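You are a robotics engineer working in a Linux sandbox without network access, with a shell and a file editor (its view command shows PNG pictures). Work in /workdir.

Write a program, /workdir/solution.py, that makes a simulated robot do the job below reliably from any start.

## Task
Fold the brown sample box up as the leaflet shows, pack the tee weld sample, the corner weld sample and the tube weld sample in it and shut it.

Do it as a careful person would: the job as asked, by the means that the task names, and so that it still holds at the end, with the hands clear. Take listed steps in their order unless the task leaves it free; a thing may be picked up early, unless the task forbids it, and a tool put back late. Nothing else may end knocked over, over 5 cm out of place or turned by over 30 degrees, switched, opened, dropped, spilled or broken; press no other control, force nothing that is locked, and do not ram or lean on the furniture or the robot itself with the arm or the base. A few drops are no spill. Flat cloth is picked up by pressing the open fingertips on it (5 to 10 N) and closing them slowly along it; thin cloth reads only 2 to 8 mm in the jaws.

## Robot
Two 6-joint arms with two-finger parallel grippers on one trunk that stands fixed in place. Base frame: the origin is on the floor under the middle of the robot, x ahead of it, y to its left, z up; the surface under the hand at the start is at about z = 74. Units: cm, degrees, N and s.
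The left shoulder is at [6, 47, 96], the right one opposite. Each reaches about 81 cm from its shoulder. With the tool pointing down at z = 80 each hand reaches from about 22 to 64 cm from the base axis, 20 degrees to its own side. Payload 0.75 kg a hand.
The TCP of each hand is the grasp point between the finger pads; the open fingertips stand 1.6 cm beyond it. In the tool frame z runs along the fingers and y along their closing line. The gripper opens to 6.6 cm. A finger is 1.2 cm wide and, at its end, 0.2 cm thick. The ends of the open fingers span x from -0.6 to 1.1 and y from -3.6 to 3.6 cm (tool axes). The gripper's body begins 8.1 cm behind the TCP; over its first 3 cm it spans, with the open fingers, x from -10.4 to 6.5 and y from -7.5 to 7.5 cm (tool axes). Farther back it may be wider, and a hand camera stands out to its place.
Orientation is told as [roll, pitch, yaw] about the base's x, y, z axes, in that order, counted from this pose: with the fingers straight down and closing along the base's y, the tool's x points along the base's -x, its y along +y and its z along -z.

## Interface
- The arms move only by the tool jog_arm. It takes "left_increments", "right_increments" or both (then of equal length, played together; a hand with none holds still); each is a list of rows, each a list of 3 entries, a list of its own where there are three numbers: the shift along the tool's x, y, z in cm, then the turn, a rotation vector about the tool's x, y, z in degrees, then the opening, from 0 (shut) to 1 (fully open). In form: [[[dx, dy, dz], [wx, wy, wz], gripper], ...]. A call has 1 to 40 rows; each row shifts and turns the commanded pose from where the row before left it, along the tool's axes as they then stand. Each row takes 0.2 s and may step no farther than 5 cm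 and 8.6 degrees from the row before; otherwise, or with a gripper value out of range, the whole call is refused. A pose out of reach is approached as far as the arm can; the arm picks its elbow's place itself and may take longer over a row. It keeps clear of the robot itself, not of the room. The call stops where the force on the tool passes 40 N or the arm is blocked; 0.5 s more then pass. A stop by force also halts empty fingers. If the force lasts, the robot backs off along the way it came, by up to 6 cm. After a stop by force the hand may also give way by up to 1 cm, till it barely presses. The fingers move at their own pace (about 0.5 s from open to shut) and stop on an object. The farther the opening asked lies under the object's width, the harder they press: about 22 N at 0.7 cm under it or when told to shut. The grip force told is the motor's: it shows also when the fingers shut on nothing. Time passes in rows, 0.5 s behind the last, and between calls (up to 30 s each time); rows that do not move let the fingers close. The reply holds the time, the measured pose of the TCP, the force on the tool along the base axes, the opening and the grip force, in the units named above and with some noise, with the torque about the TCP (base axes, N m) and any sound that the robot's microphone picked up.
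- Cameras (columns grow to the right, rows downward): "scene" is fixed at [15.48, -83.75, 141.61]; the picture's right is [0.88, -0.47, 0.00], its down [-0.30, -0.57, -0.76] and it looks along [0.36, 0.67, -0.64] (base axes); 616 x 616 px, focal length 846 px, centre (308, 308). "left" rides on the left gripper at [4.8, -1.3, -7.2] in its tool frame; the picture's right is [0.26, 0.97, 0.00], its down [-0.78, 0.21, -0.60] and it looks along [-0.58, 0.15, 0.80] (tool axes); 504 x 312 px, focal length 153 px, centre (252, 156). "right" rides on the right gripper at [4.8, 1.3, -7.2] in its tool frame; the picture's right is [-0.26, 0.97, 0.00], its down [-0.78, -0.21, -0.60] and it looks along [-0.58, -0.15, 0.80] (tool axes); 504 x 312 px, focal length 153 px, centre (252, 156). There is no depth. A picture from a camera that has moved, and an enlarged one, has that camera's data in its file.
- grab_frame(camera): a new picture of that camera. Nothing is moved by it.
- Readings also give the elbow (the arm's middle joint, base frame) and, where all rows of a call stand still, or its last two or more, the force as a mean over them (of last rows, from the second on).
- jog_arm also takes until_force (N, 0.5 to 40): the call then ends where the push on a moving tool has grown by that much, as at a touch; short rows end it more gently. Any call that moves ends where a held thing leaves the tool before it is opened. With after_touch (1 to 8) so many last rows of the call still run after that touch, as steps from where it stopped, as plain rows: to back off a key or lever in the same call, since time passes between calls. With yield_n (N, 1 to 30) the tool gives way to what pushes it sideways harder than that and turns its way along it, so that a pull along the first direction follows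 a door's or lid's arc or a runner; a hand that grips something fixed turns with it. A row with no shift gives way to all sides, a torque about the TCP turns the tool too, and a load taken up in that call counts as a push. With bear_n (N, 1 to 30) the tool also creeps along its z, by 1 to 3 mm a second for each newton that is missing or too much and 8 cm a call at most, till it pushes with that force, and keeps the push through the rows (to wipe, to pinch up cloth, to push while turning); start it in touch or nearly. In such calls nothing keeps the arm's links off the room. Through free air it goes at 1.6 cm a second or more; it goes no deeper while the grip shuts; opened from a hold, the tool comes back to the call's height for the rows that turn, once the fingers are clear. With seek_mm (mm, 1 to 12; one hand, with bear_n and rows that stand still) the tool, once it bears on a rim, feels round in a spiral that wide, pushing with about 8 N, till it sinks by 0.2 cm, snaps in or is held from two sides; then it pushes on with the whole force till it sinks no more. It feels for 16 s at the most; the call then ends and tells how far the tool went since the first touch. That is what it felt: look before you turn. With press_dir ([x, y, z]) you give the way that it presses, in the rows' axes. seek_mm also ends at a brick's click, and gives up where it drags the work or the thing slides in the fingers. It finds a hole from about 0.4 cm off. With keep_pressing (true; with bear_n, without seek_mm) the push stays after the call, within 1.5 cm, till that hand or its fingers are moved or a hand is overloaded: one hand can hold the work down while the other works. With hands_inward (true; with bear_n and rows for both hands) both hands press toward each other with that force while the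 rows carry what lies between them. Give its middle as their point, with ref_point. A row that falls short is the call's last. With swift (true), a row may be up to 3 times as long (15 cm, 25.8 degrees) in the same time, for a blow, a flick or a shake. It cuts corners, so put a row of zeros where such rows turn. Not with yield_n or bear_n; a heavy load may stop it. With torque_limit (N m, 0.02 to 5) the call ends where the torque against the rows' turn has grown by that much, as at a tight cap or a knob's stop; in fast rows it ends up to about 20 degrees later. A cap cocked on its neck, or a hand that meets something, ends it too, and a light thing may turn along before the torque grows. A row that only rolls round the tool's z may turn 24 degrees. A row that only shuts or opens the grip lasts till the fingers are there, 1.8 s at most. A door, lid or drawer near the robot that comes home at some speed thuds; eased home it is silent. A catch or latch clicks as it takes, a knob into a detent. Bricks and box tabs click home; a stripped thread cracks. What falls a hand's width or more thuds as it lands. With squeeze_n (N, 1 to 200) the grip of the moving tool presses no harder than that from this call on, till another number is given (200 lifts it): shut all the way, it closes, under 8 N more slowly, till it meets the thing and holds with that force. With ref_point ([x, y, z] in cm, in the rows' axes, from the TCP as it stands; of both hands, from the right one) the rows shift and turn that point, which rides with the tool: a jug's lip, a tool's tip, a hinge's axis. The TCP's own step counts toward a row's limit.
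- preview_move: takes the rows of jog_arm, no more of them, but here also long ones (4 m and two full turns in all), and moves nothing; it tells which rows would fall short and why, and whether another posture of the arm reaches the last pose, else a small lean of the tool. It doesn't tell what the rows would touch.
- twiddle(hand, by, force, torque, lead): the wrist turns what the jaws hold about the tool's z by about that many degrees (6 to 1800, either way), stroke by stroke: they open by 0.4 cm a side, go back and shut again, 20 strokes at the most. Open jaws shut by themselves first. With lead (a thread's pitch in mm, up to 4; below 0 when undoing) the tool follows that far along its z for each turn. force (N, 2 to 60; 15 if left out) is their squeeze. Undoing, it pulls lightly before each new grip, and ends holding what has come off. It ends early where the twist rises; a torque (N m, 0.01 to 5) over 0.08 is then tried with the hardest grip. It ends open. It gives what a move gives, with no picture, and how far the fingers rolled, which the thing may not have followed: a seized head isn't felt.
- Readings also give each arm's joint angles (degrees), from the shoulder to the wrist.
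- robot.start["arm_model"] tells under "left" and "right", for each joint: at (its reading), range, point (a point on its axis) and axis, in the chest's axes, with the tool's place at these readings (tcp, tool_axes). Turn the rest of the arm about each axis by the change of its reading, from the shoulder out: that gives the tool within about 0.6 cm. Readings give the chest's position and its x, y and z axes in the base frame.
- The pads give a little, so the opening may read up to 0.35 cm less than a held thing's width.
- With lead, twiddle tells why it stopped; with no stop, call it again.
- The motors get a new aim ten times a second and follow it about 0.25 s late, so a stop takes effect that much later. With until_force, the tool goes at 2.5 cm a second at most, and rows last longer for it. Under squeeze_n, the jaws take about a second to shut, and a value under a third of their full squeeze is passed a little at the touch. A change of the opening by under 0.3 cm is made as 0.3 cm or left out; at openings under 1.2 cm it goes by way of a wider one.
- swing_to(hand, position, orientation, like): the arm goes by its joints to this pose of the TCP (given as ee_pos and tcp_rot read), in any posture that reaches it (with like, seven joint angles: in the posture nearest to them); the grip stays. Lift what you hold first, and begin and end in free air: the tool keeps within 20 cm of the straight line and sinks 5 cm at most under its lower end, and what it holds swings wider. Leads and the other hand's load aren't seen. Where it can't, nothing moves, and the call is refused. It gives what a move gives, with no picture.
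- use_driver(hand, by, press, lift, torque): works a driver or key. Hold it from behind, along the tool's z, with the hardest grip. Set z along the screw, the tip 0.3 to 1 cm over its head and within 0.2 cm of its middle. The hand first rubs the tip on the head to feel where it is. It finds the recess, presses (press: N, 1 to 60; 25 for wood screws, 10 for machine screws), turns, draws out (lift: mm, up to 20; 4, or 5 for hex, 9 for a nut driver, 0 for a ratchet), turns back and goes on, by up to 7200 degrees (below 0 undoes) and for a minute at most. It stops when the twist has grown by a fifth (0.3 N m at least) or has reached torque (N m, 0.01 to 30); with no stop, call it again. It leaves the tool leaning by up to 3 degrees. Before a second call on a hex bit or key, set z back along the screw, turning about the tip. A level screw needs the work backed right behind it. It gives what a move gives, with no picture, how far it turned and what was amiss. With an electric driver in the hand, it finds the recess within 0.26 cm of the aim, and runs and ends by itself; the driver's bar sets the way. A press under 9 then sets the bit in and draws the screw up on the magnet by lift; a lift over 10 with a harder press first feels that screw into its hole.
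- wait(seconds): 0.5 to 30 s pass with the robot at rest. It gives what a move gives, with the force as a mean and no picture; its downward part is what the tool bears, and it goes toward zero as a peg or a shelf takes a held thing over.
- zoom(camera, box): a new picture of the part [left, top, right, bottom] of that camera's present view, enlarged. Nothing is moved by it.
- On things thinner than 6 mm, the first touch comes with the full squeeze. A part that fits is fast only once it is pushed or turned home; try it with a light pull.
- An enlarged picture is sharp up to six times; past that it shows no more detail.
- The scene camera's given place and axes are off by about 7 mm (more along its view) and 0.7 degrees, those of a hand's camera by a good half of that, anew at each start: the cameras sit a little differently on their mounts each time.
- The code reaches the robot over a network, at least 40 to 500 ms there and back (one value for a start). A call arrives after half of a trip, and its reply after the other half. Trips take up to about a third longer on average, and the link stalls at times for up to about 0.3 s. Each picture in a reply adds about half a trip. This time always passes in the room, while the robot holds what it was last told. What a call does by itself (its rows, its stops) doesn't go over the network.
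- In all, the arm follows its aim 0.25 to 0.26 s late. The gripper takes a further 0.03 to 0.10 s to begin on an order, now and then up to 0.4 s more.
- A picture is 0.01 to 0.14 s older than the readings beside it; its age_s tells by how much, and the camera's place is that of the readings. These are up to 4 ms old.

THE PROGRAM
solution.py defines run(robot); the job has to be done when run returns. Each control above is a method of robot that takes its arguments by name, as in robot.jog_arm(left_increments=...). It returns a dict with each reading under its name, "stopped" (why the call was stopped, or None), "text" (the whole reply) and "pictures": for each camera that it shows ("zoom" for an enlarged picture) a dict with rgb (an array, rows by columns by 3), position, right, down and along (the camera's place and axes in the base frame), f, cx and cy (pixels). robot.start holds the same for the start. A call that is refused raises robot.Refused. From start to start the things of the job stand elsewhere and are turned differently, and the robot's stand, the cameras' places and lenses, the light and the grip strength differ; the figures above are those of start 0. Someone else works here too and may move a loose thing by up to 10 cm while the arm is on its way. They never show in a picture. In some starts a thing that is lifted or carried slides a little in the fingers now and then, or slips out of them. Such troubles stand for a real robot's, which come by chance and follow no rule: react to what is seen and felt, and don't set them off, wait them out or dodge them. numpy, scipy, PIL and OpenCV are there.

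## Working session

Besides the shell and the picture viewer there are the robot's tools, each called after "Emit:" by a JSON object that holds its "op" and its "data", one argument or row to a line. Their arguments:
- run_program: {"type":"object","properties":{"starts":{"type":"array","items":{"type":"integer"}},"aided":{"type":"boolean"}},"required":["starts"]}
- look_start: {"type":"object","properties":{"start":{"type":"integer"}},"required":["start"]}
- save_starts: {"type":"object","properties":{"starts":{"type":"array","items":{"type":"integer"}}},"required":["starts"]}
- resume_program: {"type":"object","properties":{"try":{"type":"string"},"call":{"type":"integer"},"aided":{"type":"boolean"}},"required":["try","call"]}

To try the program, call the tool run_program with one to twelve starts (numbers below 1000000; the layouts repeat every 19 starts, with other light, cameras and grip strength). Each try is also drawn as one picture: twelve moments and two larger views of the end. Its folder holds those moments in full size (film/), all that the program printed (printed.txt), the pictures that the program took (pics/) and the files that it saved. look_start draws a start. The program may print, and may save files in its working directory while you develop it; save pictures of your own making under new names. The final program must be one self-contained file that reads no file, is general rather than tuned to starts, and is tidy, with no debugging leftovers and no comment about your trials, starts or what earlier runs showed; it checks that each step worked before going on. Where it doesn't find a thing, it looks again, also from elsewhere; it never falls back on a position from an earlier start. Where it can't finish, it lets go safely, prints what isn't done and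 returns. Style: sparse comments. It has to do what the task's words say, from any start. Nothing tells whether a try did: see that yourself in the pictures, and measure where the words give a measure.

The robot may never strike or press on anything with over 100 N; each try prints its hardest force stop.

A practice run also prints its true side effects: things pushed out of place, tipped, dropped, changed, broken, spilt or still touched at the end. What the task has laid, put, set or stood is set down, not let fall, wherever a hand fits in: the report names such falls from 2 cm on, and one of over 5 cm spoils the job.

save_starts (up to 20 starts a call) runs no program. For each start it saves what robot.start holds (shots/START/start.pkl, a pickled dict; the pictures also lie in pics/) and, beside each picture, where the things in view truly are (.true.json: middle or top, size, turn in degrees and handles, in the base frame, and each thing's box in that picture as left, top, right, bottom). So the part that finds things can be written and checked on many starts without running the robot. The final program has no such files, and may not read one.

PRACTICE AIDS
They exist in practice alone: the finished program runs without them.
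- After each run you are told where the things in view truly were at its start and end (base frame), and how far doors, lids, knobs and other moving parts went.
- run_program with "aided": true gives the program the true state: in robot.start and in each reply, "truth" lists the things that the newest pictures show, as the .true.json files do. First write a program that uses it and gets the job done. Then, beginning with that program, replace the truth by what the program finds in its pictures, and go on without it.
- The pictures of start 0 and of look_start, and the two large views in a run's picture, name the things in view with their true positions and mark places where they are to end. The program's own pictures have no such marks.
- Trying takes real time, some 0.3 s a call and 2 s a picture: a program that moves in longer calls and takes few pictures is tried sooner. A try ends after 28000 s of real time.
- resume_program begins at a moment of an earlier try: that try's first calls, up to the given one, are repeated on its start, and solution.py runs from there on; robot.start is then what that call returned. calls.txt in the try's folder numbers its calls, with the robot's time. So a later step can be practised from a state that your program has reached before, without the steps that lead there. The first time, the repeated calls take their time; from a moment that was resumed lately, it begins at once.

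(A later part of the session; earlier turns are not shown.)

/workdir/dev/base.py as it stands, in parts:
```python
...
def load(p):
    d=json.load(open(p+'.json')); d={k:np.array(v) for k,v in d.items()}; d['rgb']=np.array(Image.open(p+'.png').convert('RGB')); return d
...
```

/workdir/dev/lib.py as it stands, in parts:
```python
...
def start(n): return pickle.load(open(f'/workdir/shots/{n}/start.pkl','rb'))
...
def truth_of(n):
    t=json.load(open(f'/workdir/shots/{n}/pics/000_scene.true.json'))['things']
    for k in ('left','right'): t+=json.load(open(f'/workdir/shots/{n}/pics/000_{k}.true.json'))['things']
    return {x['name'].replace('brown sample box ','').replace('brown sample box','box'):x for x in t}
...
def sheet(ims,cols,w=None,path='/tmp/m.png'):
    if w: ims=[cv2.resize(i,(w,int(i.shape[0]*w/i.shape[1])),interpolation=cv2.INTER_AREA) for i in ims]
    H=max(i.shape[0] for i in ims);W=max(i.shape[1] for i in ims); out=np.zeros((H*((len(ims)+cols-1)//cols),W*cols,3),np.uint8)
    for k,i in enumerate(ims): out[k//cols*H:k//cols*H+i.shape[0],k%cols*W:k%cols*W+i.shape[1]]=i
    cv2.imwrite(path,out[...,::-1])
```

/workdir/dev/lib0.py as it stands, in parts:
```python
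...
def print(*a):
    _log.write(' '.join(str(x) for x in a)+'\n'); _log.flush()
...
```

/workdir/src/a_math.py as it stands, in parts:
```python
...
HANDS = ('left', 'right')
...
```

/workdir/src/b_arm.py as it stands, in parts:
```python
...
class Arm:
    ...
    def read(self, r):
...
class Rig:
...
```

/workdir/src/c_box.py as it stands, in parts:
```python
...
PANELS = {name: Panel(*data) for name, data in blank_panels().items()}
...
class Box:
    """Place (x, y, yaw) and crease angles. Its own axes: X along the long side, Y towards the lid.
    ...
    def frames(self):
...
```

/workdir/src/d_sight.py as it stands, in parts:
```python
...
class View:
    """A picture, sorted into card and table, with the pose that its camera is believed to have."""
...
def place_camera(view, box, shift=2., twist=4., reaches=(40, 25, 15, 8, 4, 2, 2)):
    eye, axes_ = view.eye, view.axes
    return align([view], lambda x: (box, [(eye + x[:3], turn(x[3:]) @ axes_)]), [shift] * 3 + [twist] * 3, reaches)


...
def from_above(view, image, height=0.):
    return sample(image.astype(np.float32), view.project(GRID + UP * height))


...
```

```bash
cd /workdir; cat src/g_lid.py src/h_pack.py dev/mock.py dev/f3.py dev/w4.py; cat dev/fake.py dev/lib.py dev/log.sh
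```

```text
# ---------------------------------------------------------------- the lid

STRADDLE = 6.


def outside(name, radius, **angles):
    """The point of a panel's outer face that lies this far from the middle of its crease, and the way into the panel there."""
    R, t = Box((0, 0, 0), angles).frames()[name]
    return R @ (PANELS[name].pivot + PANELS[name].away * radius - UP * HALF_CARD) + t - UP * TABLE, R[:, 2]


class Lidder(Folder):
    def alone(self, ways):
        """Chooses the hand and the way for a step that needs no second hand."""
        score, hand, i = max((min(margin, 3) - cost if margin > 0 else -99, h, i) for h in HANDS for i, (way, cost) in enumerate(ways)
                             for margin in [self.postures(h, way)[1]])
        if score == -99:
            raise Trouble('neither hand can get at the box')
        note('share', hand, i, score)
        return hand, i

    def tilt_way(self, tilts, target, s, flip, lean):
        """The jaws hold a side and turn the tray about the back wall's crease; then they slide the box to the target."""
        pivot, R = vec(0, WALL_Y, HALF_CARD), tool(90 * flip, lean, -90)
        angles = np.concatenate([np.linspace(a, b, 5) for a, b in zip(tilts, tilts[1:])])
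        way = [(pivot + rx(-a) @ (vec(s * SIDE_X, 3, 1.6) - pivot) + UP * 0.1, rx(-a) @ R, 0, NO_PUSH) for a in angles]
        p, R = way[-1][:2]
        change = np.r_[target[:2] - self.box.place[:2], wrap(target[2] - self.box.place[2])]
        boxes = [Box(self.box.place + change * t) for t in np.linspace(0.2, 1, 5)]
        return way + [(self.box.local(box.world(p)), self.box.axes.T @ box.axes @ R, 0, NO_PUSH) for box in boxes]

    def tilt(self, tilts, target):
        tilts = [self.box.angles['base'], *tilts]
        kinds = list(product((1, -1), (1, -1), (40, 35, 30, 20)))
        hand, i = self.alone([(self.tilt_way(tilts, target, *k), abs(k[2] - 35) / 20) for k in kinds])
        p, R = self.tilt_way(tilts, target, *kinds[i])[0][:2]
        clear = UP * 7 + vec(0, 1, 0) * sin(tilts[0])
        self.let_go()
        self.travel(**{OTHER[hand]: self.aside(OTHER[hand])})
        self.hover(**{hand: (p + clear, R, 0.45)})
        self.relook([hand])
        way = self.tilt_way(tilts, target, *kinds[i])
        self.go(**{hand: (p, R, 0.45)}, free=True)
        self.go(**{hand: way[0]}, rest=4)
        self.go(**{hand: way[1:5]}, spin=4, rest=50 * (tilts[1] > 80))
        snap(self, (0, 8, 5), 15, 'peak'); where(self, hand)
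        self.go(**{hand: way[5:]}, step=1.2, spin=4, rest=2)
        self.box = Box(target, {**self.box.angles, 'base': tilts[-1], 'back': 0 if tilts[-1] else 46})
        self.go(**{hand: (None, None, 0.45)}, rest=3)
        self.go(**{hand: (self.tip(hand) + UP * 8,)})
        self.relook(HANDS, {'base': 10} if tilts[-1] else {'back': 10, 'lid': 5})
        snap(self, (0, 8, 5), 15, 'rest')

    def bend_way(self, name, skew, flip, first, peak):
        """The jaws take a wing or the flap from its edge and turn it about its crease."""
        L, t = Box((0, 0, 0), self.box.angles).frames()['lid']
        crease = L @ (vec(0, FLAP_Y, HALF_CARD) if name == 'flap' else vec(name[1] * WING_X, 15.7, HALF_CARD)) + t - UP * TABLE
        out, inner = L @ PANELS[name].away, L[:, 2]
        along = L[:, 0] if name == 'flap' else L[:, 1]

        def point(a, back, low, grip):
            radial, normal = out * cos(a) + inner * sin(a), inner * cos(a) - out * sin(a)
            R = axes(-radial * cos(skew) - along * sin(skew), normal * flip)
            return crease + 1.2 * radial - low * inner - back * R[:, 2], R, grip, NO_PUSH

        rest = 0.6 * (peak - 15)
        return ([point(first, 5, 1, 1), point(first, 0, 1, 1), point(first, 0, 1, 0.2), point(first, 0, 0.5, 0)]
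                + [point(a, 0, 0.5, 0) for a in (*np.linspace(first, peak, 5)[1:], (peak + rest) / 2, rest)]
                + [point(rest, 0, 0.5, 0.6), point(rest, 5, 0.5, 0.6)])

    def bend(self, name):
        skews, peaks = ((0, 20, -20, 40, -40), (85, 70)) if name == 'flap' else ((20, 30, 42, 55), (105, 85, 70))
        kinds = list(product(skews, (1, -1), (35, 45, 55), peaks))
        ways = [(self.bend_way(name, *k), (peaks[0] - k[3]) / 60 + (k[2] - 35) / 30 + abs(k[0]) / 100) for k in kinds]
        hand, i, hold = self.share(ways, self.tip_holds([(0, 0.5), (4, 0.5), (-4, 0.5)], -90))
        note(kinds[i])
        self.set_up(hand, ways[i][0][0][:3], hold, {'back': 8, 'lid': 3})
        way = self.bend_way(name, *kinds[i])
        self.go(**{hand: way[:2]}, free=True)
        snap(self, (0, 12, 5), 13, 'at'); where(self)
        self.go(**{hand: way[2:4]}, rest=2)
        snap(self, (0, 12, 5), 13, 'shut'); where(self)
        self.go(**{hand: way[4:8]})
        snap(self, (0, 12, 5), 13, 'peak'); where(self)
        self.go(**{hand: way[8:]})
        self.box = self.box.bent({name: 0.6 * (kinds[i][3] - 25)})
        self.relook(HANDS, {name: 15, 'back': 8, 'lid': 3})
        snap(self, (0, 12, 5), 13, 'rest')

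    def rock(self, plane, lean, gap, push):
        """The inner fingertip stands on the lid, and the hand leans over it by this much."""
        return plane.finger(-3.8, 0.1 + plane.floor + 0.2 * sin(lean), -lean, gap, push, outer=False)

    def crease_way(self, plane, press):
        return [self.rock(plane, lean, gap, (-inward, -press)) for lean, gap, inward in (
            (4, SPAN, 0), (9, 5.9, 1), (17, 5, 2), (24, 4.2, 2), (27, 3.3, 2), (26, 2.6, 2), (22, 2, 2), (15, 1.6, 2), (7, 1.5, 1))]

    def crease(self, name, press=17, hold=10, upto=9):
        origin, outward = ((0, FLAP_Y), 90) if name == 'flap' else ((name[1] * WING_X, 15.7), 90 - 90 * name[1])
        planes = [Plane(origin, outward, flip, tilt) for flip in (1, -1) for tilt in (0, 10, -10, 20, -20, 30, -30)]
        hand, i = self.alone([(self.crease_way(p, press)[::2], abs(p.tilt) / 25) for p in planes])
        plane, arm = planes[i], self.rig[hand]
        way = self.crease_way(plane, press)[:upto]
        pivot, raised = vec(0, WALL_Y, 0), self.box.angles['back']
        down = [(pivot + rx(a) @ (way[0][0] - pivot), *way[0][1:3]) for a in np.linspace(raised + 25, 5, 5)]
        self.let_go()
        self.hover(**{hand: down[0], OTHER[hand]: self.local_aside(OTHER[hand])})
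        state = lambda tag: note('   ', tag, 'outer', plane.outer(self.box, arm), 'mid', self.tip(hand), 'gap', arm.gap, self.rig.reply[hand + '_grip_force'],
                                 'lean', np.degrees(np.arcsin(arm.pose()[1][2, 1])))
        self.relook([hand], {'base': 5} if raised < 5 else {'back': 5})
        self.go(**{hand: down[1:]}, step=1)
        self.go(**{hand: [way[0][:3], way[0]]}, step=0.5)
        self.box = self.box.bent({'back': 0, 'base': self.box.angles['base'] + raised})
        state('down'); snap(self, (*plane.origin[:2], 2), 10, 'down')
        self.go(**{hand: way[1:5]}, step=0.4, spin=3)
        state('up'); snap(self, (*plane.origin[:2], 2), 10, 'up')
        self.go(**{hand: way[5:] or way[-1:]}, step=0.3, spin=3, rest=hold)
        state('flat'); snap(self, (*plane.origin[:2], 2), 10, 'peak')
        self.go(**{hand: [self.rock(plane, 12, 1.6, (0, -3))] * (upto > 8) + [self.rock(plane, 22, 3.5, (0, -3)), self.rock(plane, 15, 6, (0, 0)), (self.rock(plane, 15, 6, (0, 0))[0] + UP * 6,)]})
        self.box = self.box.bent({name: 95})
        self.relook([hand], {name: 12, 'base': 5})
        snap(self, (*plane.origin[:2], 2), 10, 'rest')

    def lower_way(self, x, facing, lean, towards):
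        pivot, R = vec(0, WALL_Y, 0), tool(facing, lean, towards)
        way = [pivot + rx(-a) @ (vec(x, 1.5, 0.4 + lowest(R)) - pivot) for a in np.linspace(self.box.angles['base'] + 15, 0, 4)]
        return [(p, R, 0, NO_PUSH) for p in (way[0] + vec(0, 2, 6), *way, way[-1] + UP * 7)]

    def lower(self):
        """Tips the tray back onto its base."""
        kinds = list(product((0, -4, 4), range(0, 360, 45), (10, 20), (45, 90, 135)))
        hand, i = self.alone([(self.lower_way(*k)[1::2], abs(k[2] - 10) / 30 + abs(k[0]) / 20 + abs(sin(k[1])) * 0.3) for k in kinds])
        way = self.lower_way(*kinds[i])
        self.hover(**{hand: way[0][:3], OTHER[hand]: self.local_aside(OTHER[hand])})
        self.go(**{hand: way[1:]}, step=1)
        self.box = self.box.bent({'base': 0, 'back': self.box.angles['base']})
        self.relook(HANDS, {'back': 8, 'lid': 3})
        snap(self, (0, 8, 5), 15, 'lowered')

    def carry_way(self, target, x, flip, lean):
        p, R = vec(x, -5.3, 1.6), tool(90 * flip - 90, lean, 0)
        change = np.r_[target[:2] - self.box.place[:2], wrap(target[2] - self.box.place[2])]
        boxes = [Box(self.box.place + change * t) for t in np.linspace(0, 1, 6)]
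        return [(self.box.local(box.world(p)), self.box.axes.T @ box.axes @ R, 0, NO_PUSH) for box in boxes]

    def carry(self, target):
        """Slides the box to a place by its front wall."""
        kinds = list(product((0, -4, 4), (1, -1), (0, 15, -15, 30, -30)))
        hand, i = self.alone([(self.carry_way(target, *k), abs(k[0]) / 10 + abs(k[2]) / 40) for k in kinds])
        p, R = self.carry_way(target, *kinds[i])[0][:2]
        self.let_go()
        self.hover(**{hand: (p + UP * 6, R, 0.5), OTHER[hand]: self.local_aside(OTHER[hand])})
        self.relook([hand])
        self.go(**{hand: [(p, R, 0.5), (None, None, 0)]}, rest=3, step=1)
        self.go(**{hand: self.carry_way(target, *kinds[i])}, step=1, spin=4, rest=2)
        self.box = Box(target, self.box.angles)
        self.go(**{hand: [(None, None, 0.5), (), (), (p + UP * 7,)]})
        self.relook(HANDS)
        snap(self, tag='carried')

    def local_aside(self, hand):
        p, R, grip = self.aside(hand)
        return self.box.local(p), self.box.axes.T @ R, grip

    def on_lid(self, lid, lean, facing, tilt, push):
        R = tool(facing, lean, 90) @ ry(tilt)
        p = outside('lid', 4.9, back=90, lid=lid)[0] + UP * 0.5 * abs(sin(tilt))
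        return p + vec(0, cos(lean), -sin(lean)) * STRADDLE / 2, R, STRADDLE / SPAN, push

    def shut_way(self, facing, tilt):
        """One finger draws the lid's top corner over with its slanted side, bearing down on it; the other ends up behind the back wall."""
        def corner(back, lid, lean, beyond, clear=0.):
            p = outside('lid', FLAP_Y - TOP_Y + HALF_CARD, back=back, lid=lid)[0]
            return (p - vec(0, sin(lean), cos(lean)) * beyond + vec(0, cos(lean), -sin(lean)) * (0.3 + 0.28 * beyond + clear + STRADDLE / 2),
                    tool(facing, lean, 90) @ ry(tilt), STRADDLE / SPAN, NO_PUSH)

        back, lid = self.box.angles['back'], self.box.angles['lid']
        return [corner(back, lid, 20, -4, 2), corner(back, lid, 20, 1.5, 2), corner(60, lid + 3, 16, 1.5), corner(80, lid + 6, 4, 1.7),
                corner(91, 12, -8, 2.5), corner(91, 24, -15, 4), corner(91, 35, -17, 5.2),
                *[self.on_lid(lid, lean, facing, tilt, (0, 0, -2.5)) for lid, lean in ((46, -8), (56, 8), (62, 20), (66, 32))]]

    def tuck_way(self, lid, facing, lean, towards):
        """The shut fingertips push the flap in while the lid stands a little open, and go down with it."""
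        R, way, rest = tool(facing, lean, towards), [], self.box.angles['flap']
        for lid, flap, radius, force in ((lid, rest - 35, 2.5, 0), (lid, rest, 2, 0), (lid, (rest + 108) / 2, 1.9, 3), (lid, 108, 1.8, 5), (79, 104, 1.6, 5)):
            p, inward = outside('flap', radius, back=89, lid=lid, flap=flap)
            way.append((p - inward * 0.3, R, 0, vec(0, force, 0)))
        return [(way[0][0] + vec(0, -3, 1), R, 0, NO_PUSH), *way]

    def shut(self):
        best = (0,)
        for hand in HANDS:
            tucks = [(k, *self.postures(OTHER[hand], self.tuck_way(66, *k)[::2])) for k in product(range(0, 360, 45), (20, 35, 50, 60), range(-130, -49, 20))]
            for kind in product((0, 180), (0, 15, -15, 30, -30)):
                way = self.shut_way(*kind)
                margin, balls = self.postures(hand, way)[1], self.postures(hand, way[-1:])[0]
                for k, swept, room in tucks if margin > 0 else ():
                    least = min(margin, room, 3, apart(balls, swept).min()) if room > 0 else 0
                    if least > 0:
                        best = max(best, (9 + least - abs(kind[1]) / 40 - abs(k[2] + 90) / 100 - 0.3 * abs(sin(k[0])), hand, kind, k), key=lambda b: b[0])
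        _, hand, kind, k = best
        note('share', best)
        other, way = OTHER[hand], self.shut_way(*kind)
        self.hover(**{hand: way[0][:3], other: self.local_aside(other)})
        self.go(**{hand: way[1:7]}, step=0.7, spin=4)
        snap(self, (0, 0, 5), 13, 'broken'); where(self)
        self.go(**{hand: way[7:]}, step=0.7, spin=4)
        snap(self, (0, 0, 5), 13, 'ajar'); where(self)
        self.box = self.box.bent({'back': 91, 'lid': 64})
        self.hover(**{other: self.tuck_way(64, *k)[0][:3]})
        self.relook(HANDS, {'lid': 6, 'flap': 8})
        snap(self, (0, 0, 5), 13, 'ready'); save(self, 'ready')
        tuck = self.tuck_way(self.box.angles['lid'] + 1, *k)
        self.go(**{other: tuck[1:-1], hand: (None, None, None, (0, -2, -2.5))}, step=0.5, rest=1)
        snap(self, (0, 0, 5), 13, 'pushed'); where(self)
        self.go(**{hand: self.on_lid(80, 32, *kind, (0, -3, -6)), other: tuck[-1]}, step=0.3, rest=1)
        snap(self, (0, 0, 5), 13, 'in'); where(self)
        self.go(**{hand: self.on_lid(84, 32, *kind, (0, 0, -6)), other: [(vec(0, -5.8, 5), None, None, NO_PUSH), tuck[0]]})
        snap(self, (0, 0, 5), 13, 'free'); where(self)
        self.go(**{hand: self.on_lid(91, 32, *kind, (0, 0, -5))}, step=0.3, rest=3)
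        snap(self, (0, 0, 5), 13, 'down'); where(self)
        self.go(**{hand: [(None, None, None, NO_PUSH), (way[-1][0] + vec(0, 1, 10),)]})
        for t in (3, 10, 20, 1):
            snap(self, (0, 0, 5), 13, 'after')
            self.rig.take(self.robot.wait(seconds=t))
# ---------------------------------------------------------------- the samples

GRASPS = {'tee': (0, 2.4), 'corner': (1.45, 2.4), 'tube': (0, 4.8)}


class Packer(Lidder):
    def grasp(self, name, place, turned, tilt, lean=0):
        """The hand on a sample that stands at a place; the jaws take its upright part."""
        A = rz(place[2])
        return vec(*place[:2], TABLE + 0.85 + 0.5 * abs(sin(tilt))) + A[:, 1] * GRASPS[name][0], A @ tool(turned, lean, 90) @ ry(tilt)

    def margin_at(self, hand, p, R, grip):
        arm = self.rig[hand]
        q = arm.solve(p, R)
        return -9 if arm.ease(q) < 0 else min(arm.ease(q) / 4, self.room(arm.bodies(q, grip)))

    def pack(self, name, place, slot):
        opening, best = GRASPS[name][1] / SPAN, (0,)
        for hand, turned, tilt, lean in product(HANDS, range(0, 360, 90 if name == 'tube' else 180), (0, 10, -10, 20, -20, 30, -30, 40, -40), (0, 10, -10)):
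            here = self.grasp(name, place, turned, tilt, lean)
            first = min(self.margin_at(hand, here[0] + UP * z, here[1], opening) for z in (0, 6))
            for yaw in range(90, 450, 90 if name == 'tube' else 180) if first > 0 else ():
                there = self.grasp(name, (*self.box.world((slot, 0.3, 0))[:2], self.box.place[2] + yaw), turned, tilt)
                least = min(first, *(self.margin_at(hand, there[0] + UP * z, there[1], opening) for z in (0, 7)))
                if least > 0:
                    best = max(best, (9 + min(least, 3) - abs(tilt) / 15 - abs(lean) / 8, hand, here, there), key=lambda b: b[0])
        if len(best) == 1:
            raise Trouble('no hand can reach the %s sample' % name)
        _, hand, (p, R), (P, Q) = best
        note('pack', name, hand, best[0])
        self.travel(**{hand: (p + UP * 6, R, opening), OTHER[hand]: self.aside(OTHER[hand])})
        self.view(hand)
        self.rig.move({hand: [(p,)]}, free=True)
        self.rig.move({hand: [(None, None, 0)]}, rest=2)
        note('gap', self.rig[hand].gap)
        self.travel(**{hand: (P + UP * 7, Q, 0)})
        self.view(hand)
        self.rig.move({hand: [(P + UP * 1.5,)]}, free=True)
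        self.rig.move({hand: [(P + UP * 0.2,)]}, step=0.5)
        self.rig.move({hand: [(None, None, opening * 0.8), (), (P + UP * 7,)]})
        snap(self, (0, 0, 2), 12, name)
exec(open('/workdir/dev/u6.py').read().split("if __name__")[0])
def angs(*a): return ''
def tparse(*a): return ''
def save(j,n): F.report(n)
def guard(f): return f
_n=note
def note(*a):
    if isinstance(a[0],str) and a[0] in ('share',): _n(*a)
F,j=mock(8,Packer,eval(sys.argv[2]) if len(sys.argv)>2 else None)
exec(open(sys.argv[1]).read()); run(j)
@guard
def run(j):
    j.box=j.box.bent({'flap':60})
    j.shut()
exec(open('/workdir/dev/u6.py').read().split("if __name__")[0])
F,j=mock(int(sys.argv[1]),Lidder,(36,-12,-20))
A={k: 90 for k in ('front', 'top', 'inner', ('side', 1), ('side', -1), ('front ear', 1), ('front ear', -1),('back ear',1),('back ear',-1))}
def note(*a): pass
def one(ways): return max(j.postures(h,w)[1] for h in HANDS for w in ways)
def bend(name):
    skews, peaks = ((0, 20, -20, 40, -40), (70,)) if name == 'flap' else ((20, 30, 42, 55), (85,))
    kinds = list(product(skews, (1, -1), (35, 45), peaks))
    try: j.share([(j.bend_way(name, *k),0) for k in kinds], j.tip_holds([(0, 0.5), (4, 0.5), (-4, 0.5)], -90)); return j.margin
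    except Trouble: return -1
def crease(name):
    origin, outward = ((0, FLAP_Y), 90) if name == 'flap' else ((name[1] * WING_X, 15.7), 90 - 90 * name[1])
    return one([j.crease_way(Plane(origin, outward, flip, tilt),14)[::2] for flip in (1, -1) for tilt in (0, 10, -10, 20, -20)])
def tilt():
    return one([j.tilt_way([0,94],j.box.place,*k)[:5] for k in product((1, -1), (1, -1), (40, 35, 30, 20))])
N=(('wing',1),('wing',-1),'flap')
f=lambda v:'.' if v<0 else str(int(min(v,9)))
for yaw in eval(sys.argv[2]):
  print('yaw',yaw)
  for x in (30,34,38):
    row=[]
    for y in (-14,-8,-2,4):
        j.box=Box((x,y,yaw),{**A,'back':44}); row.append('(%2.0f,%3.0f)'%(x,y)+f(tilt())+' '+''.join(f(bend(n)) for n in N)+' '+''.join(f(crease(n)) for n in N))
    print(*row,sep='   ',flush=True)
# kinematic stand-in for the robot: checks paths offline
class Fake:
    class Refused(Exception): pass
    def __init__(s,S):
        s.start=S; s.arms={h:Arm(h,S) for h in HANDS}; s.cmd={h:a.told for h,a in s.arms.items()}; s.q={h:a.q for h,a in s.arms.items()}; s.g={h:1. for h in HANDS}; s.clock=0; s.log=[]
    def reply(s):
        r=dict(s.start,clock=round(s.clock,1),stopped=None,text='')
        for h,a in s.arms.items():
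            p,R=s.cmd[h]; q=s.q[h]; k=-a.side
            r[h+'_ee_pos']=list(p); r[h+'_tcp_rot']=Rotation.from_matrix(R@DOWN.T).as_euler('xyz',degrees=True); r[h+'_joint angles']=[k*q[0],q[1],0,q[2],k*q[3],q[4],k*q[5]]; r[h+'_finger_gap']=6.6*s.g[h]; r[h+'_grip_force']=0
        return r
    def jog_arm(s,**kw):
        rows={h:kw[h+'_increments'] for h in HANDS if h+'_increments' in kw}; n=len(next(iter(rows.values()))); assert all(len(r)==n for r in rows.values()) and 0<n<=40
        for i in range(n):
            for h in rows:
                d,w,g=rows[h][i]; k=3 if kw.get('swift') else 1; assert np.linalg.norm(d)<=5*k and np.linalg.norm(w)<=8.6*k and 0<=g<=1,(d,w,g)
                p,R=s.cmd[h]; s.cmd[h]=(p+R@d,R@turn(w)); s.g[h]=g; a=s.arms[h]; q=a.ik(s.cmd[h][0]+s.cmd[h][1]@TIP,s.cmd[h][1],s.q[h]); assert q is not None; s.q[h]=q
            B={h:s.arms[h].balls(s.q[h],s.g[h]) for h in HANDS}
            s.log.append((s.clock+.2*i,apart(*B.values()),*[s.arms[h].ease(s.q[h]) for h in HANDS],*[(B[h][6:,2]-B[h][6:,3]).min()-74 for h in HANDS]))
        s.clock+=.2*n+.7; return s.reply()
    def grab_frame(s,camera): return s.reply()
    def zoom(s,**k): return s.reply()
    def wait(s,seconds): s.clock+=seconds; return s.reply()
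    def report(s,tag=''):
        if s.log: L=np.array(s.log); print(f'{tag:14s} t={s.clock:.0f} apart/easeL/easeR/lowL/lowR',L.min(0)[1:].round(1)); s.log=[]
import sys,os,glob,pickle,json
def note(*a): print(*a)
for _f in sorted(glob.glob('/workdir/src/*.py')): exec(compile(open(_f).read().replace('angle > 155','angle > 955'),_f,'exec'))
np.set_printoptions(precision=2,suppress=True,linewidth=200)
def start(n): return pickle.load(open(f'/workdir/shots/{n}/start.pkl','rb'))
def newest(): return max(glob.glob('/workdir/runs/*'),key=os.path.getmtime)
import time
def truth_of(n):
    t=json.load(open(f'/workdir/shots/{n}/pics/000_scene.true.json'))['things']
    for k in ('left','right'): t+=json.load(open(f'/workdir/shots/{n}/pics/000_{k}.true.json'))['things']
    return {x['name'].replace('brown sample box ','').replace('brown sample box','box'):x for x in t}
def draw(v,box,k=1):
    im=cv2.resize(v.rgb.astype(np.uint8),None,fx=k,fy=k,interpolation=cv2.INTER_CUBIC)
    i,f,uv,n=v.outline(box.frames()); off,ok=v.edges(uv,n,2)
    for u,o,g in zip(uv,off,ok): cv2.circle(im,(int(u[0]*k),int(u[1]*k)),1,(0,255,0) if g and abs(o)<1.2 else (255,0,0),-1)
    return im
def sheet(ims,cols,w=None,path='/tmp/m.png'):
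    if w: ims=[cv2.resize(i,(w,int(i.shape[0]*w/i.shape[1])),interpolation=cv2.INTER_AREA) for i in ims]
    H=max(i.shape[0] for i in ims);W=max(i.shape[1] for i in ims); out=np.zeros((H*((len(ims)+cols-1)//cols),W*cols,3),np.uint8)
    for k,i in enumerate(ims): out[k//cols*H:k//cols*H+i.shape[0],k%cols*W:k%cols*W+i.shape[1]]=i
    cv2.imwrite(path,out[...,::-1])
#!/bin/sh
cd /workdir; d=$(ls -dt runs/* | head -1); echo $d; cat $d/log.txt | sed -E 's/(ls|rs|lfe|rfe|lbe|rbe|fw|wt|iw)=[0-9]+ //g'
```

```bash
cd /workdir; ls dev; ls runs | tail -30; nproc; free -g
```

```text
base.py
blank.py
dbg.py
e1.py
e10.py
e11.py
e2.py
e3.py
e4.py
e5.py
e6.py
e7.py
e8.py
e9.py
f1.py
f2.py
f3.py
f3_air.py
f4.py
f5.py
fake.py
g1.py
g_lid_air.py
geom.py
kin.py
last.sh
leaflets.pkl
lib.py
lib0.py
log.sh
mk.sh
mock.py
mont.py
outl.py
pnp.py
rect.py
t1.py
t10.py
t11.py
t2.py
t3.py
t4.py
t5.py
t6.py
t7.py
t8.py
t9.py
top.py
u1.py
u2.py
u3.py
u4.py
u5.py
u6.py
u7.py
v1.py
v2.py
w1.py
w2.py
w3.py
w4.py
048_start8
049_start8
050_start8
051_start8
052_start8
053_start8
054_start8
055_start8
056_start8
057_start8
058_start8
059_start8
060_start8
061_start8
062_start8
063_start8
064_start8
065_start8
066_start8
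067_start8
068_start8
069_start8
070_start8
071_start8
072_start8
073_start8
074_start8
075_start8
076_start8
077_start8
2
               total        used        free      shared  buff/cache   available
Mem:               3           0           3           0           0           3
Swap:              0           0           0
```

```bash
cd /workdir; cat dev/u6.py; cat dev/mont.py; python3 dev/mont.py 5 400 $(for n in 0 1 2 3 4 5 6 7 8 9 10 11 12 13 14 15 16 17 18; do echo shots/$n/pics/000_scene.png; done); ls shots
```

```text
exec(open('/workdir/dev/lib.py').read()); exec(open('/workdir/dev/fake.py').read())
LF=pickle.load(open('/workdir/dev/leaflets.pkl','rb'))
def snap(*a,**k): pass
def where(*a): pass
def mock(n,cls,place=None):
    F=Fake(start(n)); j=cls(F); T=truth_of(n)['box']; j.box=Box(place or [*T['centre'][:2],T['yaw']]); j.leaflet=LF[n]
    j.view=lambda h:None; j.relook=lambda *a,**k:None; j.rig.settle=lambda *a:None
    for a in j.rig.arms.values(): a.give=lambda q,f:np.zeros(6)
    j.press_home=lambda *a,**k:None
    return F,j
if __name__=='__main__':
    F,j=mock(int(sys.argv[1]),Folder,eval(sys.argv[2]) if len(sys.argv)>2 else None)
    for k,*a in (('side',1),('side',-1),('ear',-1,1),('ear',-1,-1),('ear',1,1),('ear',1,-1),('raise_front',),('roll_front',)):
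        t=time.time(); getattr(j,k)(*a); F.report(f'{k}{a} {time.time()-t:.1f}')
import sys,glob
from PIL import Image,ImageDraw
# usage: mont.py cols width files...
cols=int(sys.argv[1]); w=int(sys.argv[2]); fs=sys.argv[3:]
ims=[Image.open(f).convert('RGB') for f in fs]
ims=[i.resize((w,int(i.height*w/i.width)),Image.LANCZOS) for i in ims]
rows=[ims[i:i+cols] for i in range(0,len(ims),cols)]
H=[max(i.height for i in r) for r in rows]
W=Image.new('RGB',(cols*w,sum(H))); d=ImageDraw.Draw(W); k=0
for j,r in enumerate(rows):
    for i,im in enumerate(r):
        W.paste(im,(i*w,sum(H[:j]))); d.text((i*w+3,sum(H[:j])+2),fs[k].split('/')[-1][:-4],fill=(255,255,0)); k+=1
W.save('/tmp/m.png')
0
1
10
11
12
13
14
15
16
17
18
2
3
4
5
6
7
8
9
```

View /tmp/m.png

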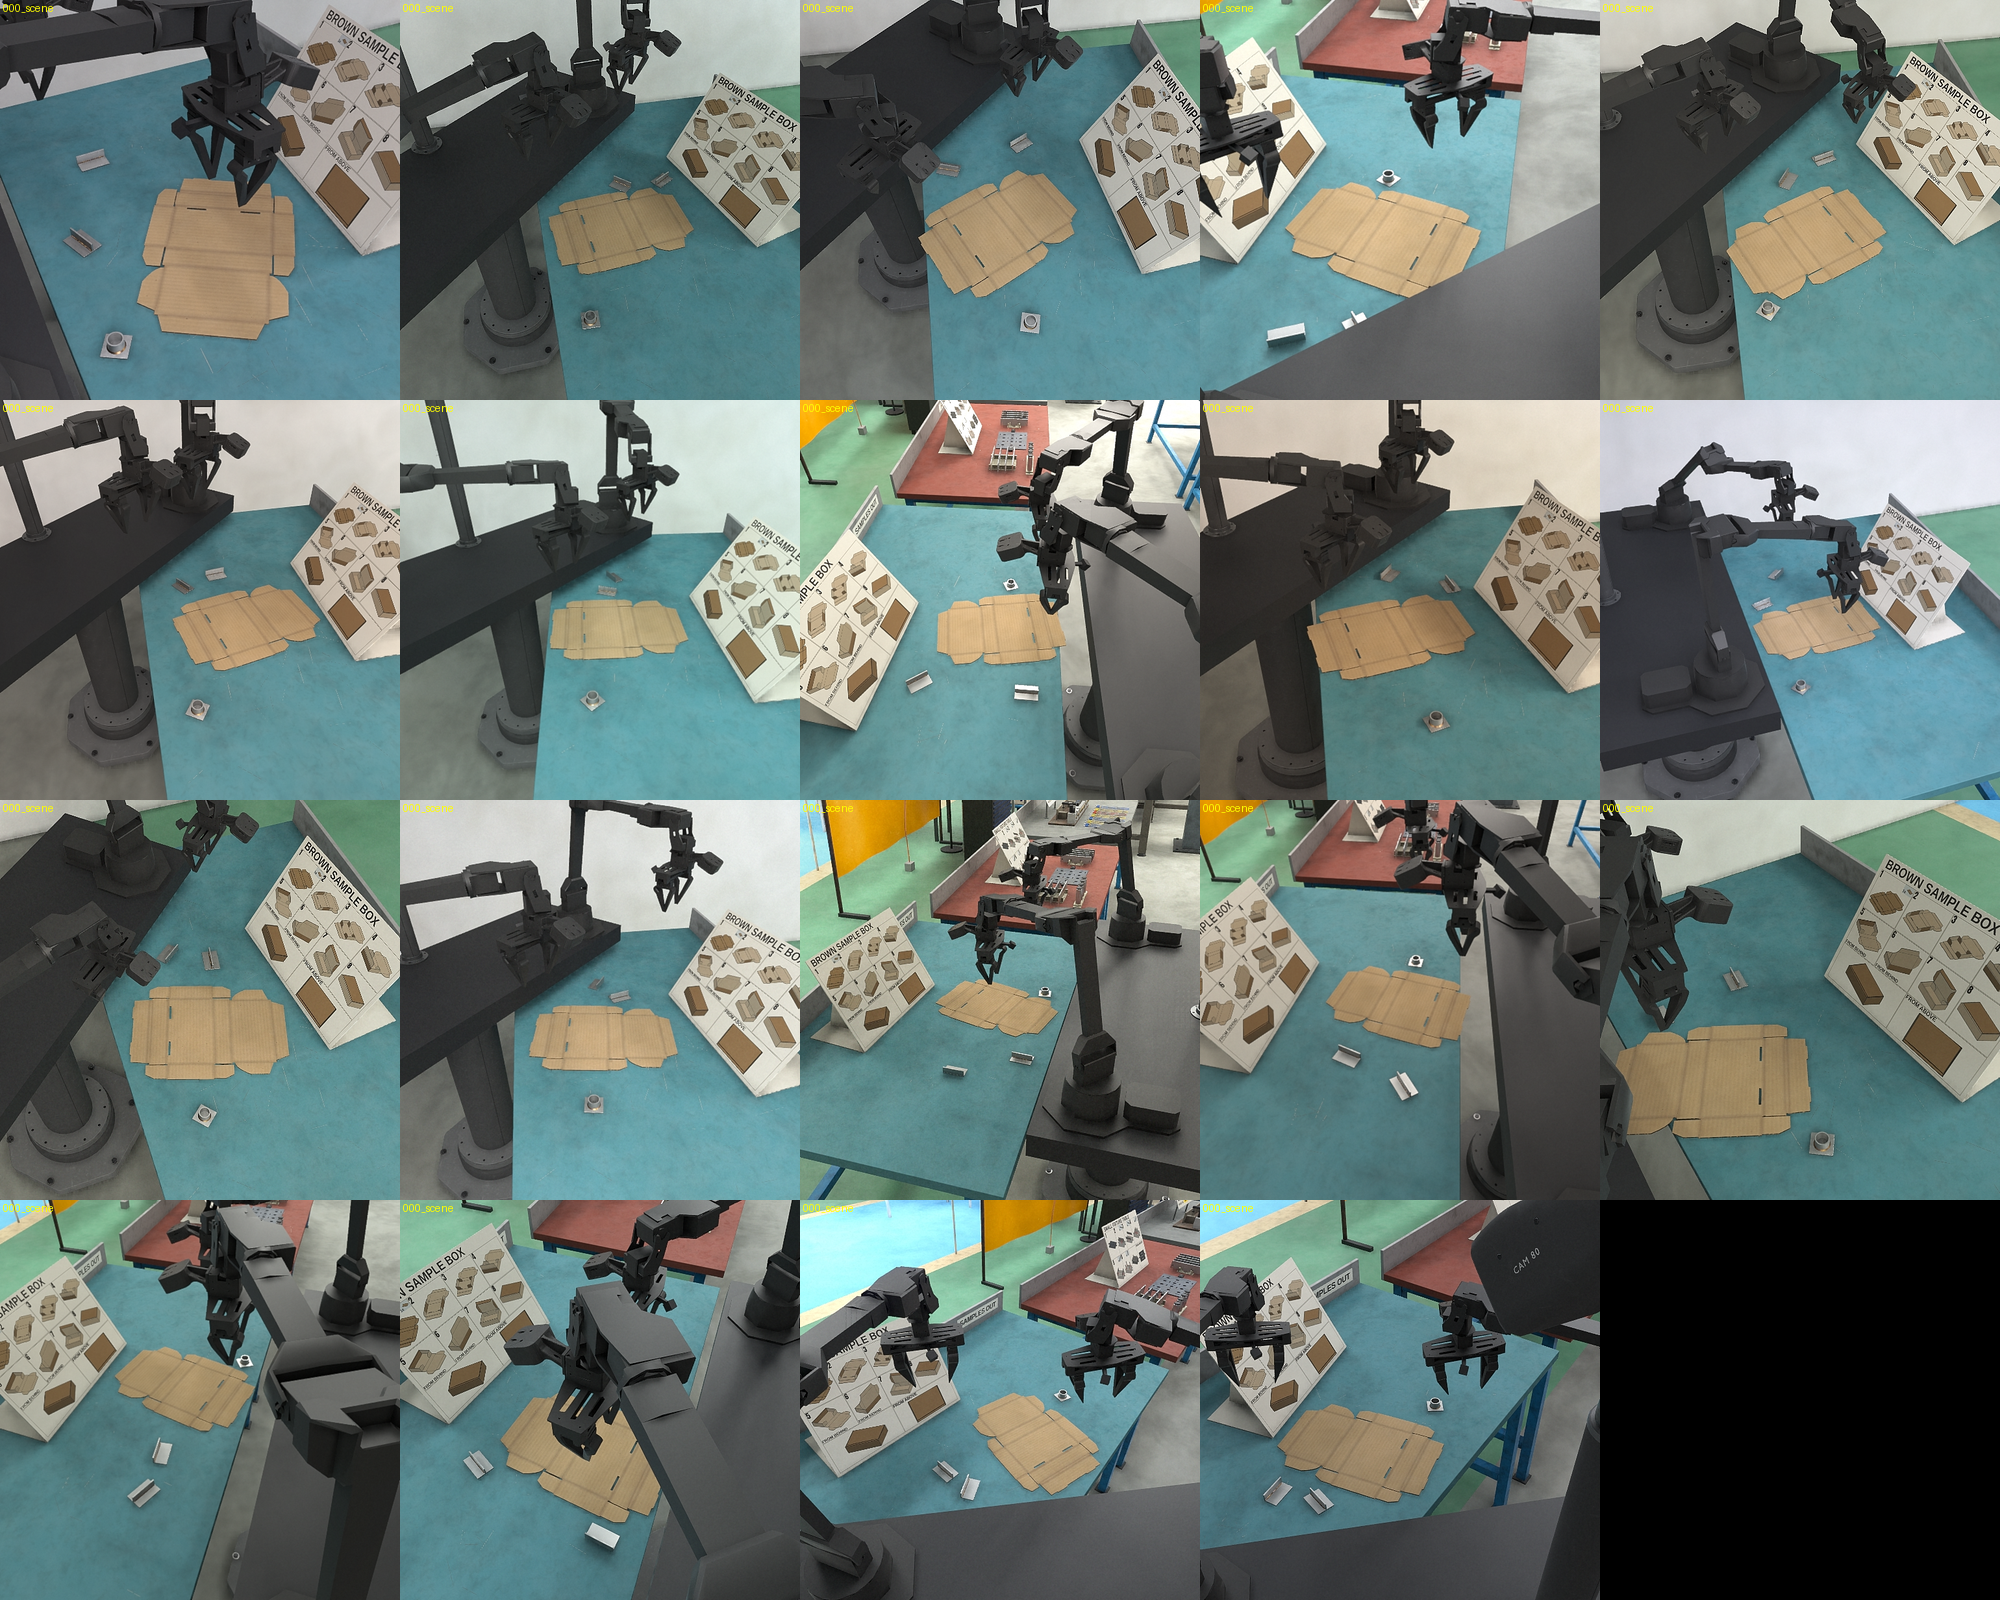

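```bash
cd /workdir
python3 - <<'E'
import json
t=json.load(open('/workdir/shots/10/pics/000_scene.true.json'))
print(t.keys())
for x in t['things']:
    if 'box ' not in x['name']: print(x)
E
cat > dev/x1.py <<'E'
exec(open('/workdir/dev/lib.py').read())
LF=pickle.load(open('/workdir/dev/leaflets.pkl','rb'))
class F: pass
ims=[]
for n in range(19):
    S=start(n); f=F(); f.start=S; rig=Rig(f)
    V=[View(S['pictures']['scene'])]+[View(S['pictures'][h],rig[h]) for h in HANDS]
    T=truth_of(n); b=Box([*T['box']['centre'][:2],T['box']['yaw']])
    for v in V: place_camera(v,b)
    tab=np.max([from_above(v,v.table) for v in V],0)
    im=np.zeros(tab.shape+(3,),np.uint8); im[tab>.5]=(40,120,130)
    im=cv2.resize(im,None,fx=2,fy=2,interpolation=0)
    P=lambda p:(int((p[1]+75)*4),int(p[0]*4))
    for k,(R,t) in b.frames().items(): cv2.polylines(im,[np.array([P(p) for p in PANELS[k].corners@R.T+t])],True,(255,200,100))
    for p in LF[n]: cv2.circle(im,P(p),2,(255,255,255),-1)
    for k,x in T.items():
        if 'weld' in k: cv2.circle(im,P(x['centre']),10,(255,80,80),-1)
    cv2.line(im,P((17.5,-75)),P((17.5,75)),(128,128,128))
    for x in range(20,80,10):
        for y in range(-40,41,10): cv2.circle(im,P((x,y)),1+(y==0)+(x==40),(255,255,0),-1)
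    im=np.ascontiguousarray(im[::-1,::-1][60:400,80:520]); cv2.putText(im,str(n),(5,25),0,.9,(255,255,255),2); ims.append(im)
sheet(ims,4)
E
python3 dev/x1.py
```

```text
dict_keys(['time_s', 'things'])
{'name': 'brown sample box', 'centre': [40.6, 12.9, 74.1], 'size': [18.3, 11.3, 0.3], 'yaw': -64.0, 'tilt': 0, 'foot_top_z': [74.0, 74.3], 'box': [256, 306, 332, 408]}
{'name': 'tee weld sample', 'centre': [35.9, 34.5, 75.0], 'size': [6.0, 4.0, 2.0], 'yaw': 124.0, 'tilt': 0, 'foot_top_z': [74.0, 76.0], 'box': [310, 227, 339, 263]}
{'name': 'corner weld sample', 'centre': [24.6, 31.6, 75.0], 'size': [6.0, 3.2, 2.0], 'yaw': -96.0, 'tilt': 0, 'foot_top_z': [74.0, 76.0], 'box': [240, 222, 275, 253]}
{'name': 'tube weld sample', 'centre': [52.8, -5.5, 75.0], 'size': [4.0, 4.0, 2.0], 'yaw': -95.0, 'tilt': 0, 'foot_top_z': [74.0, 76.0], 'box': [296, 468, 334, 505]}
```

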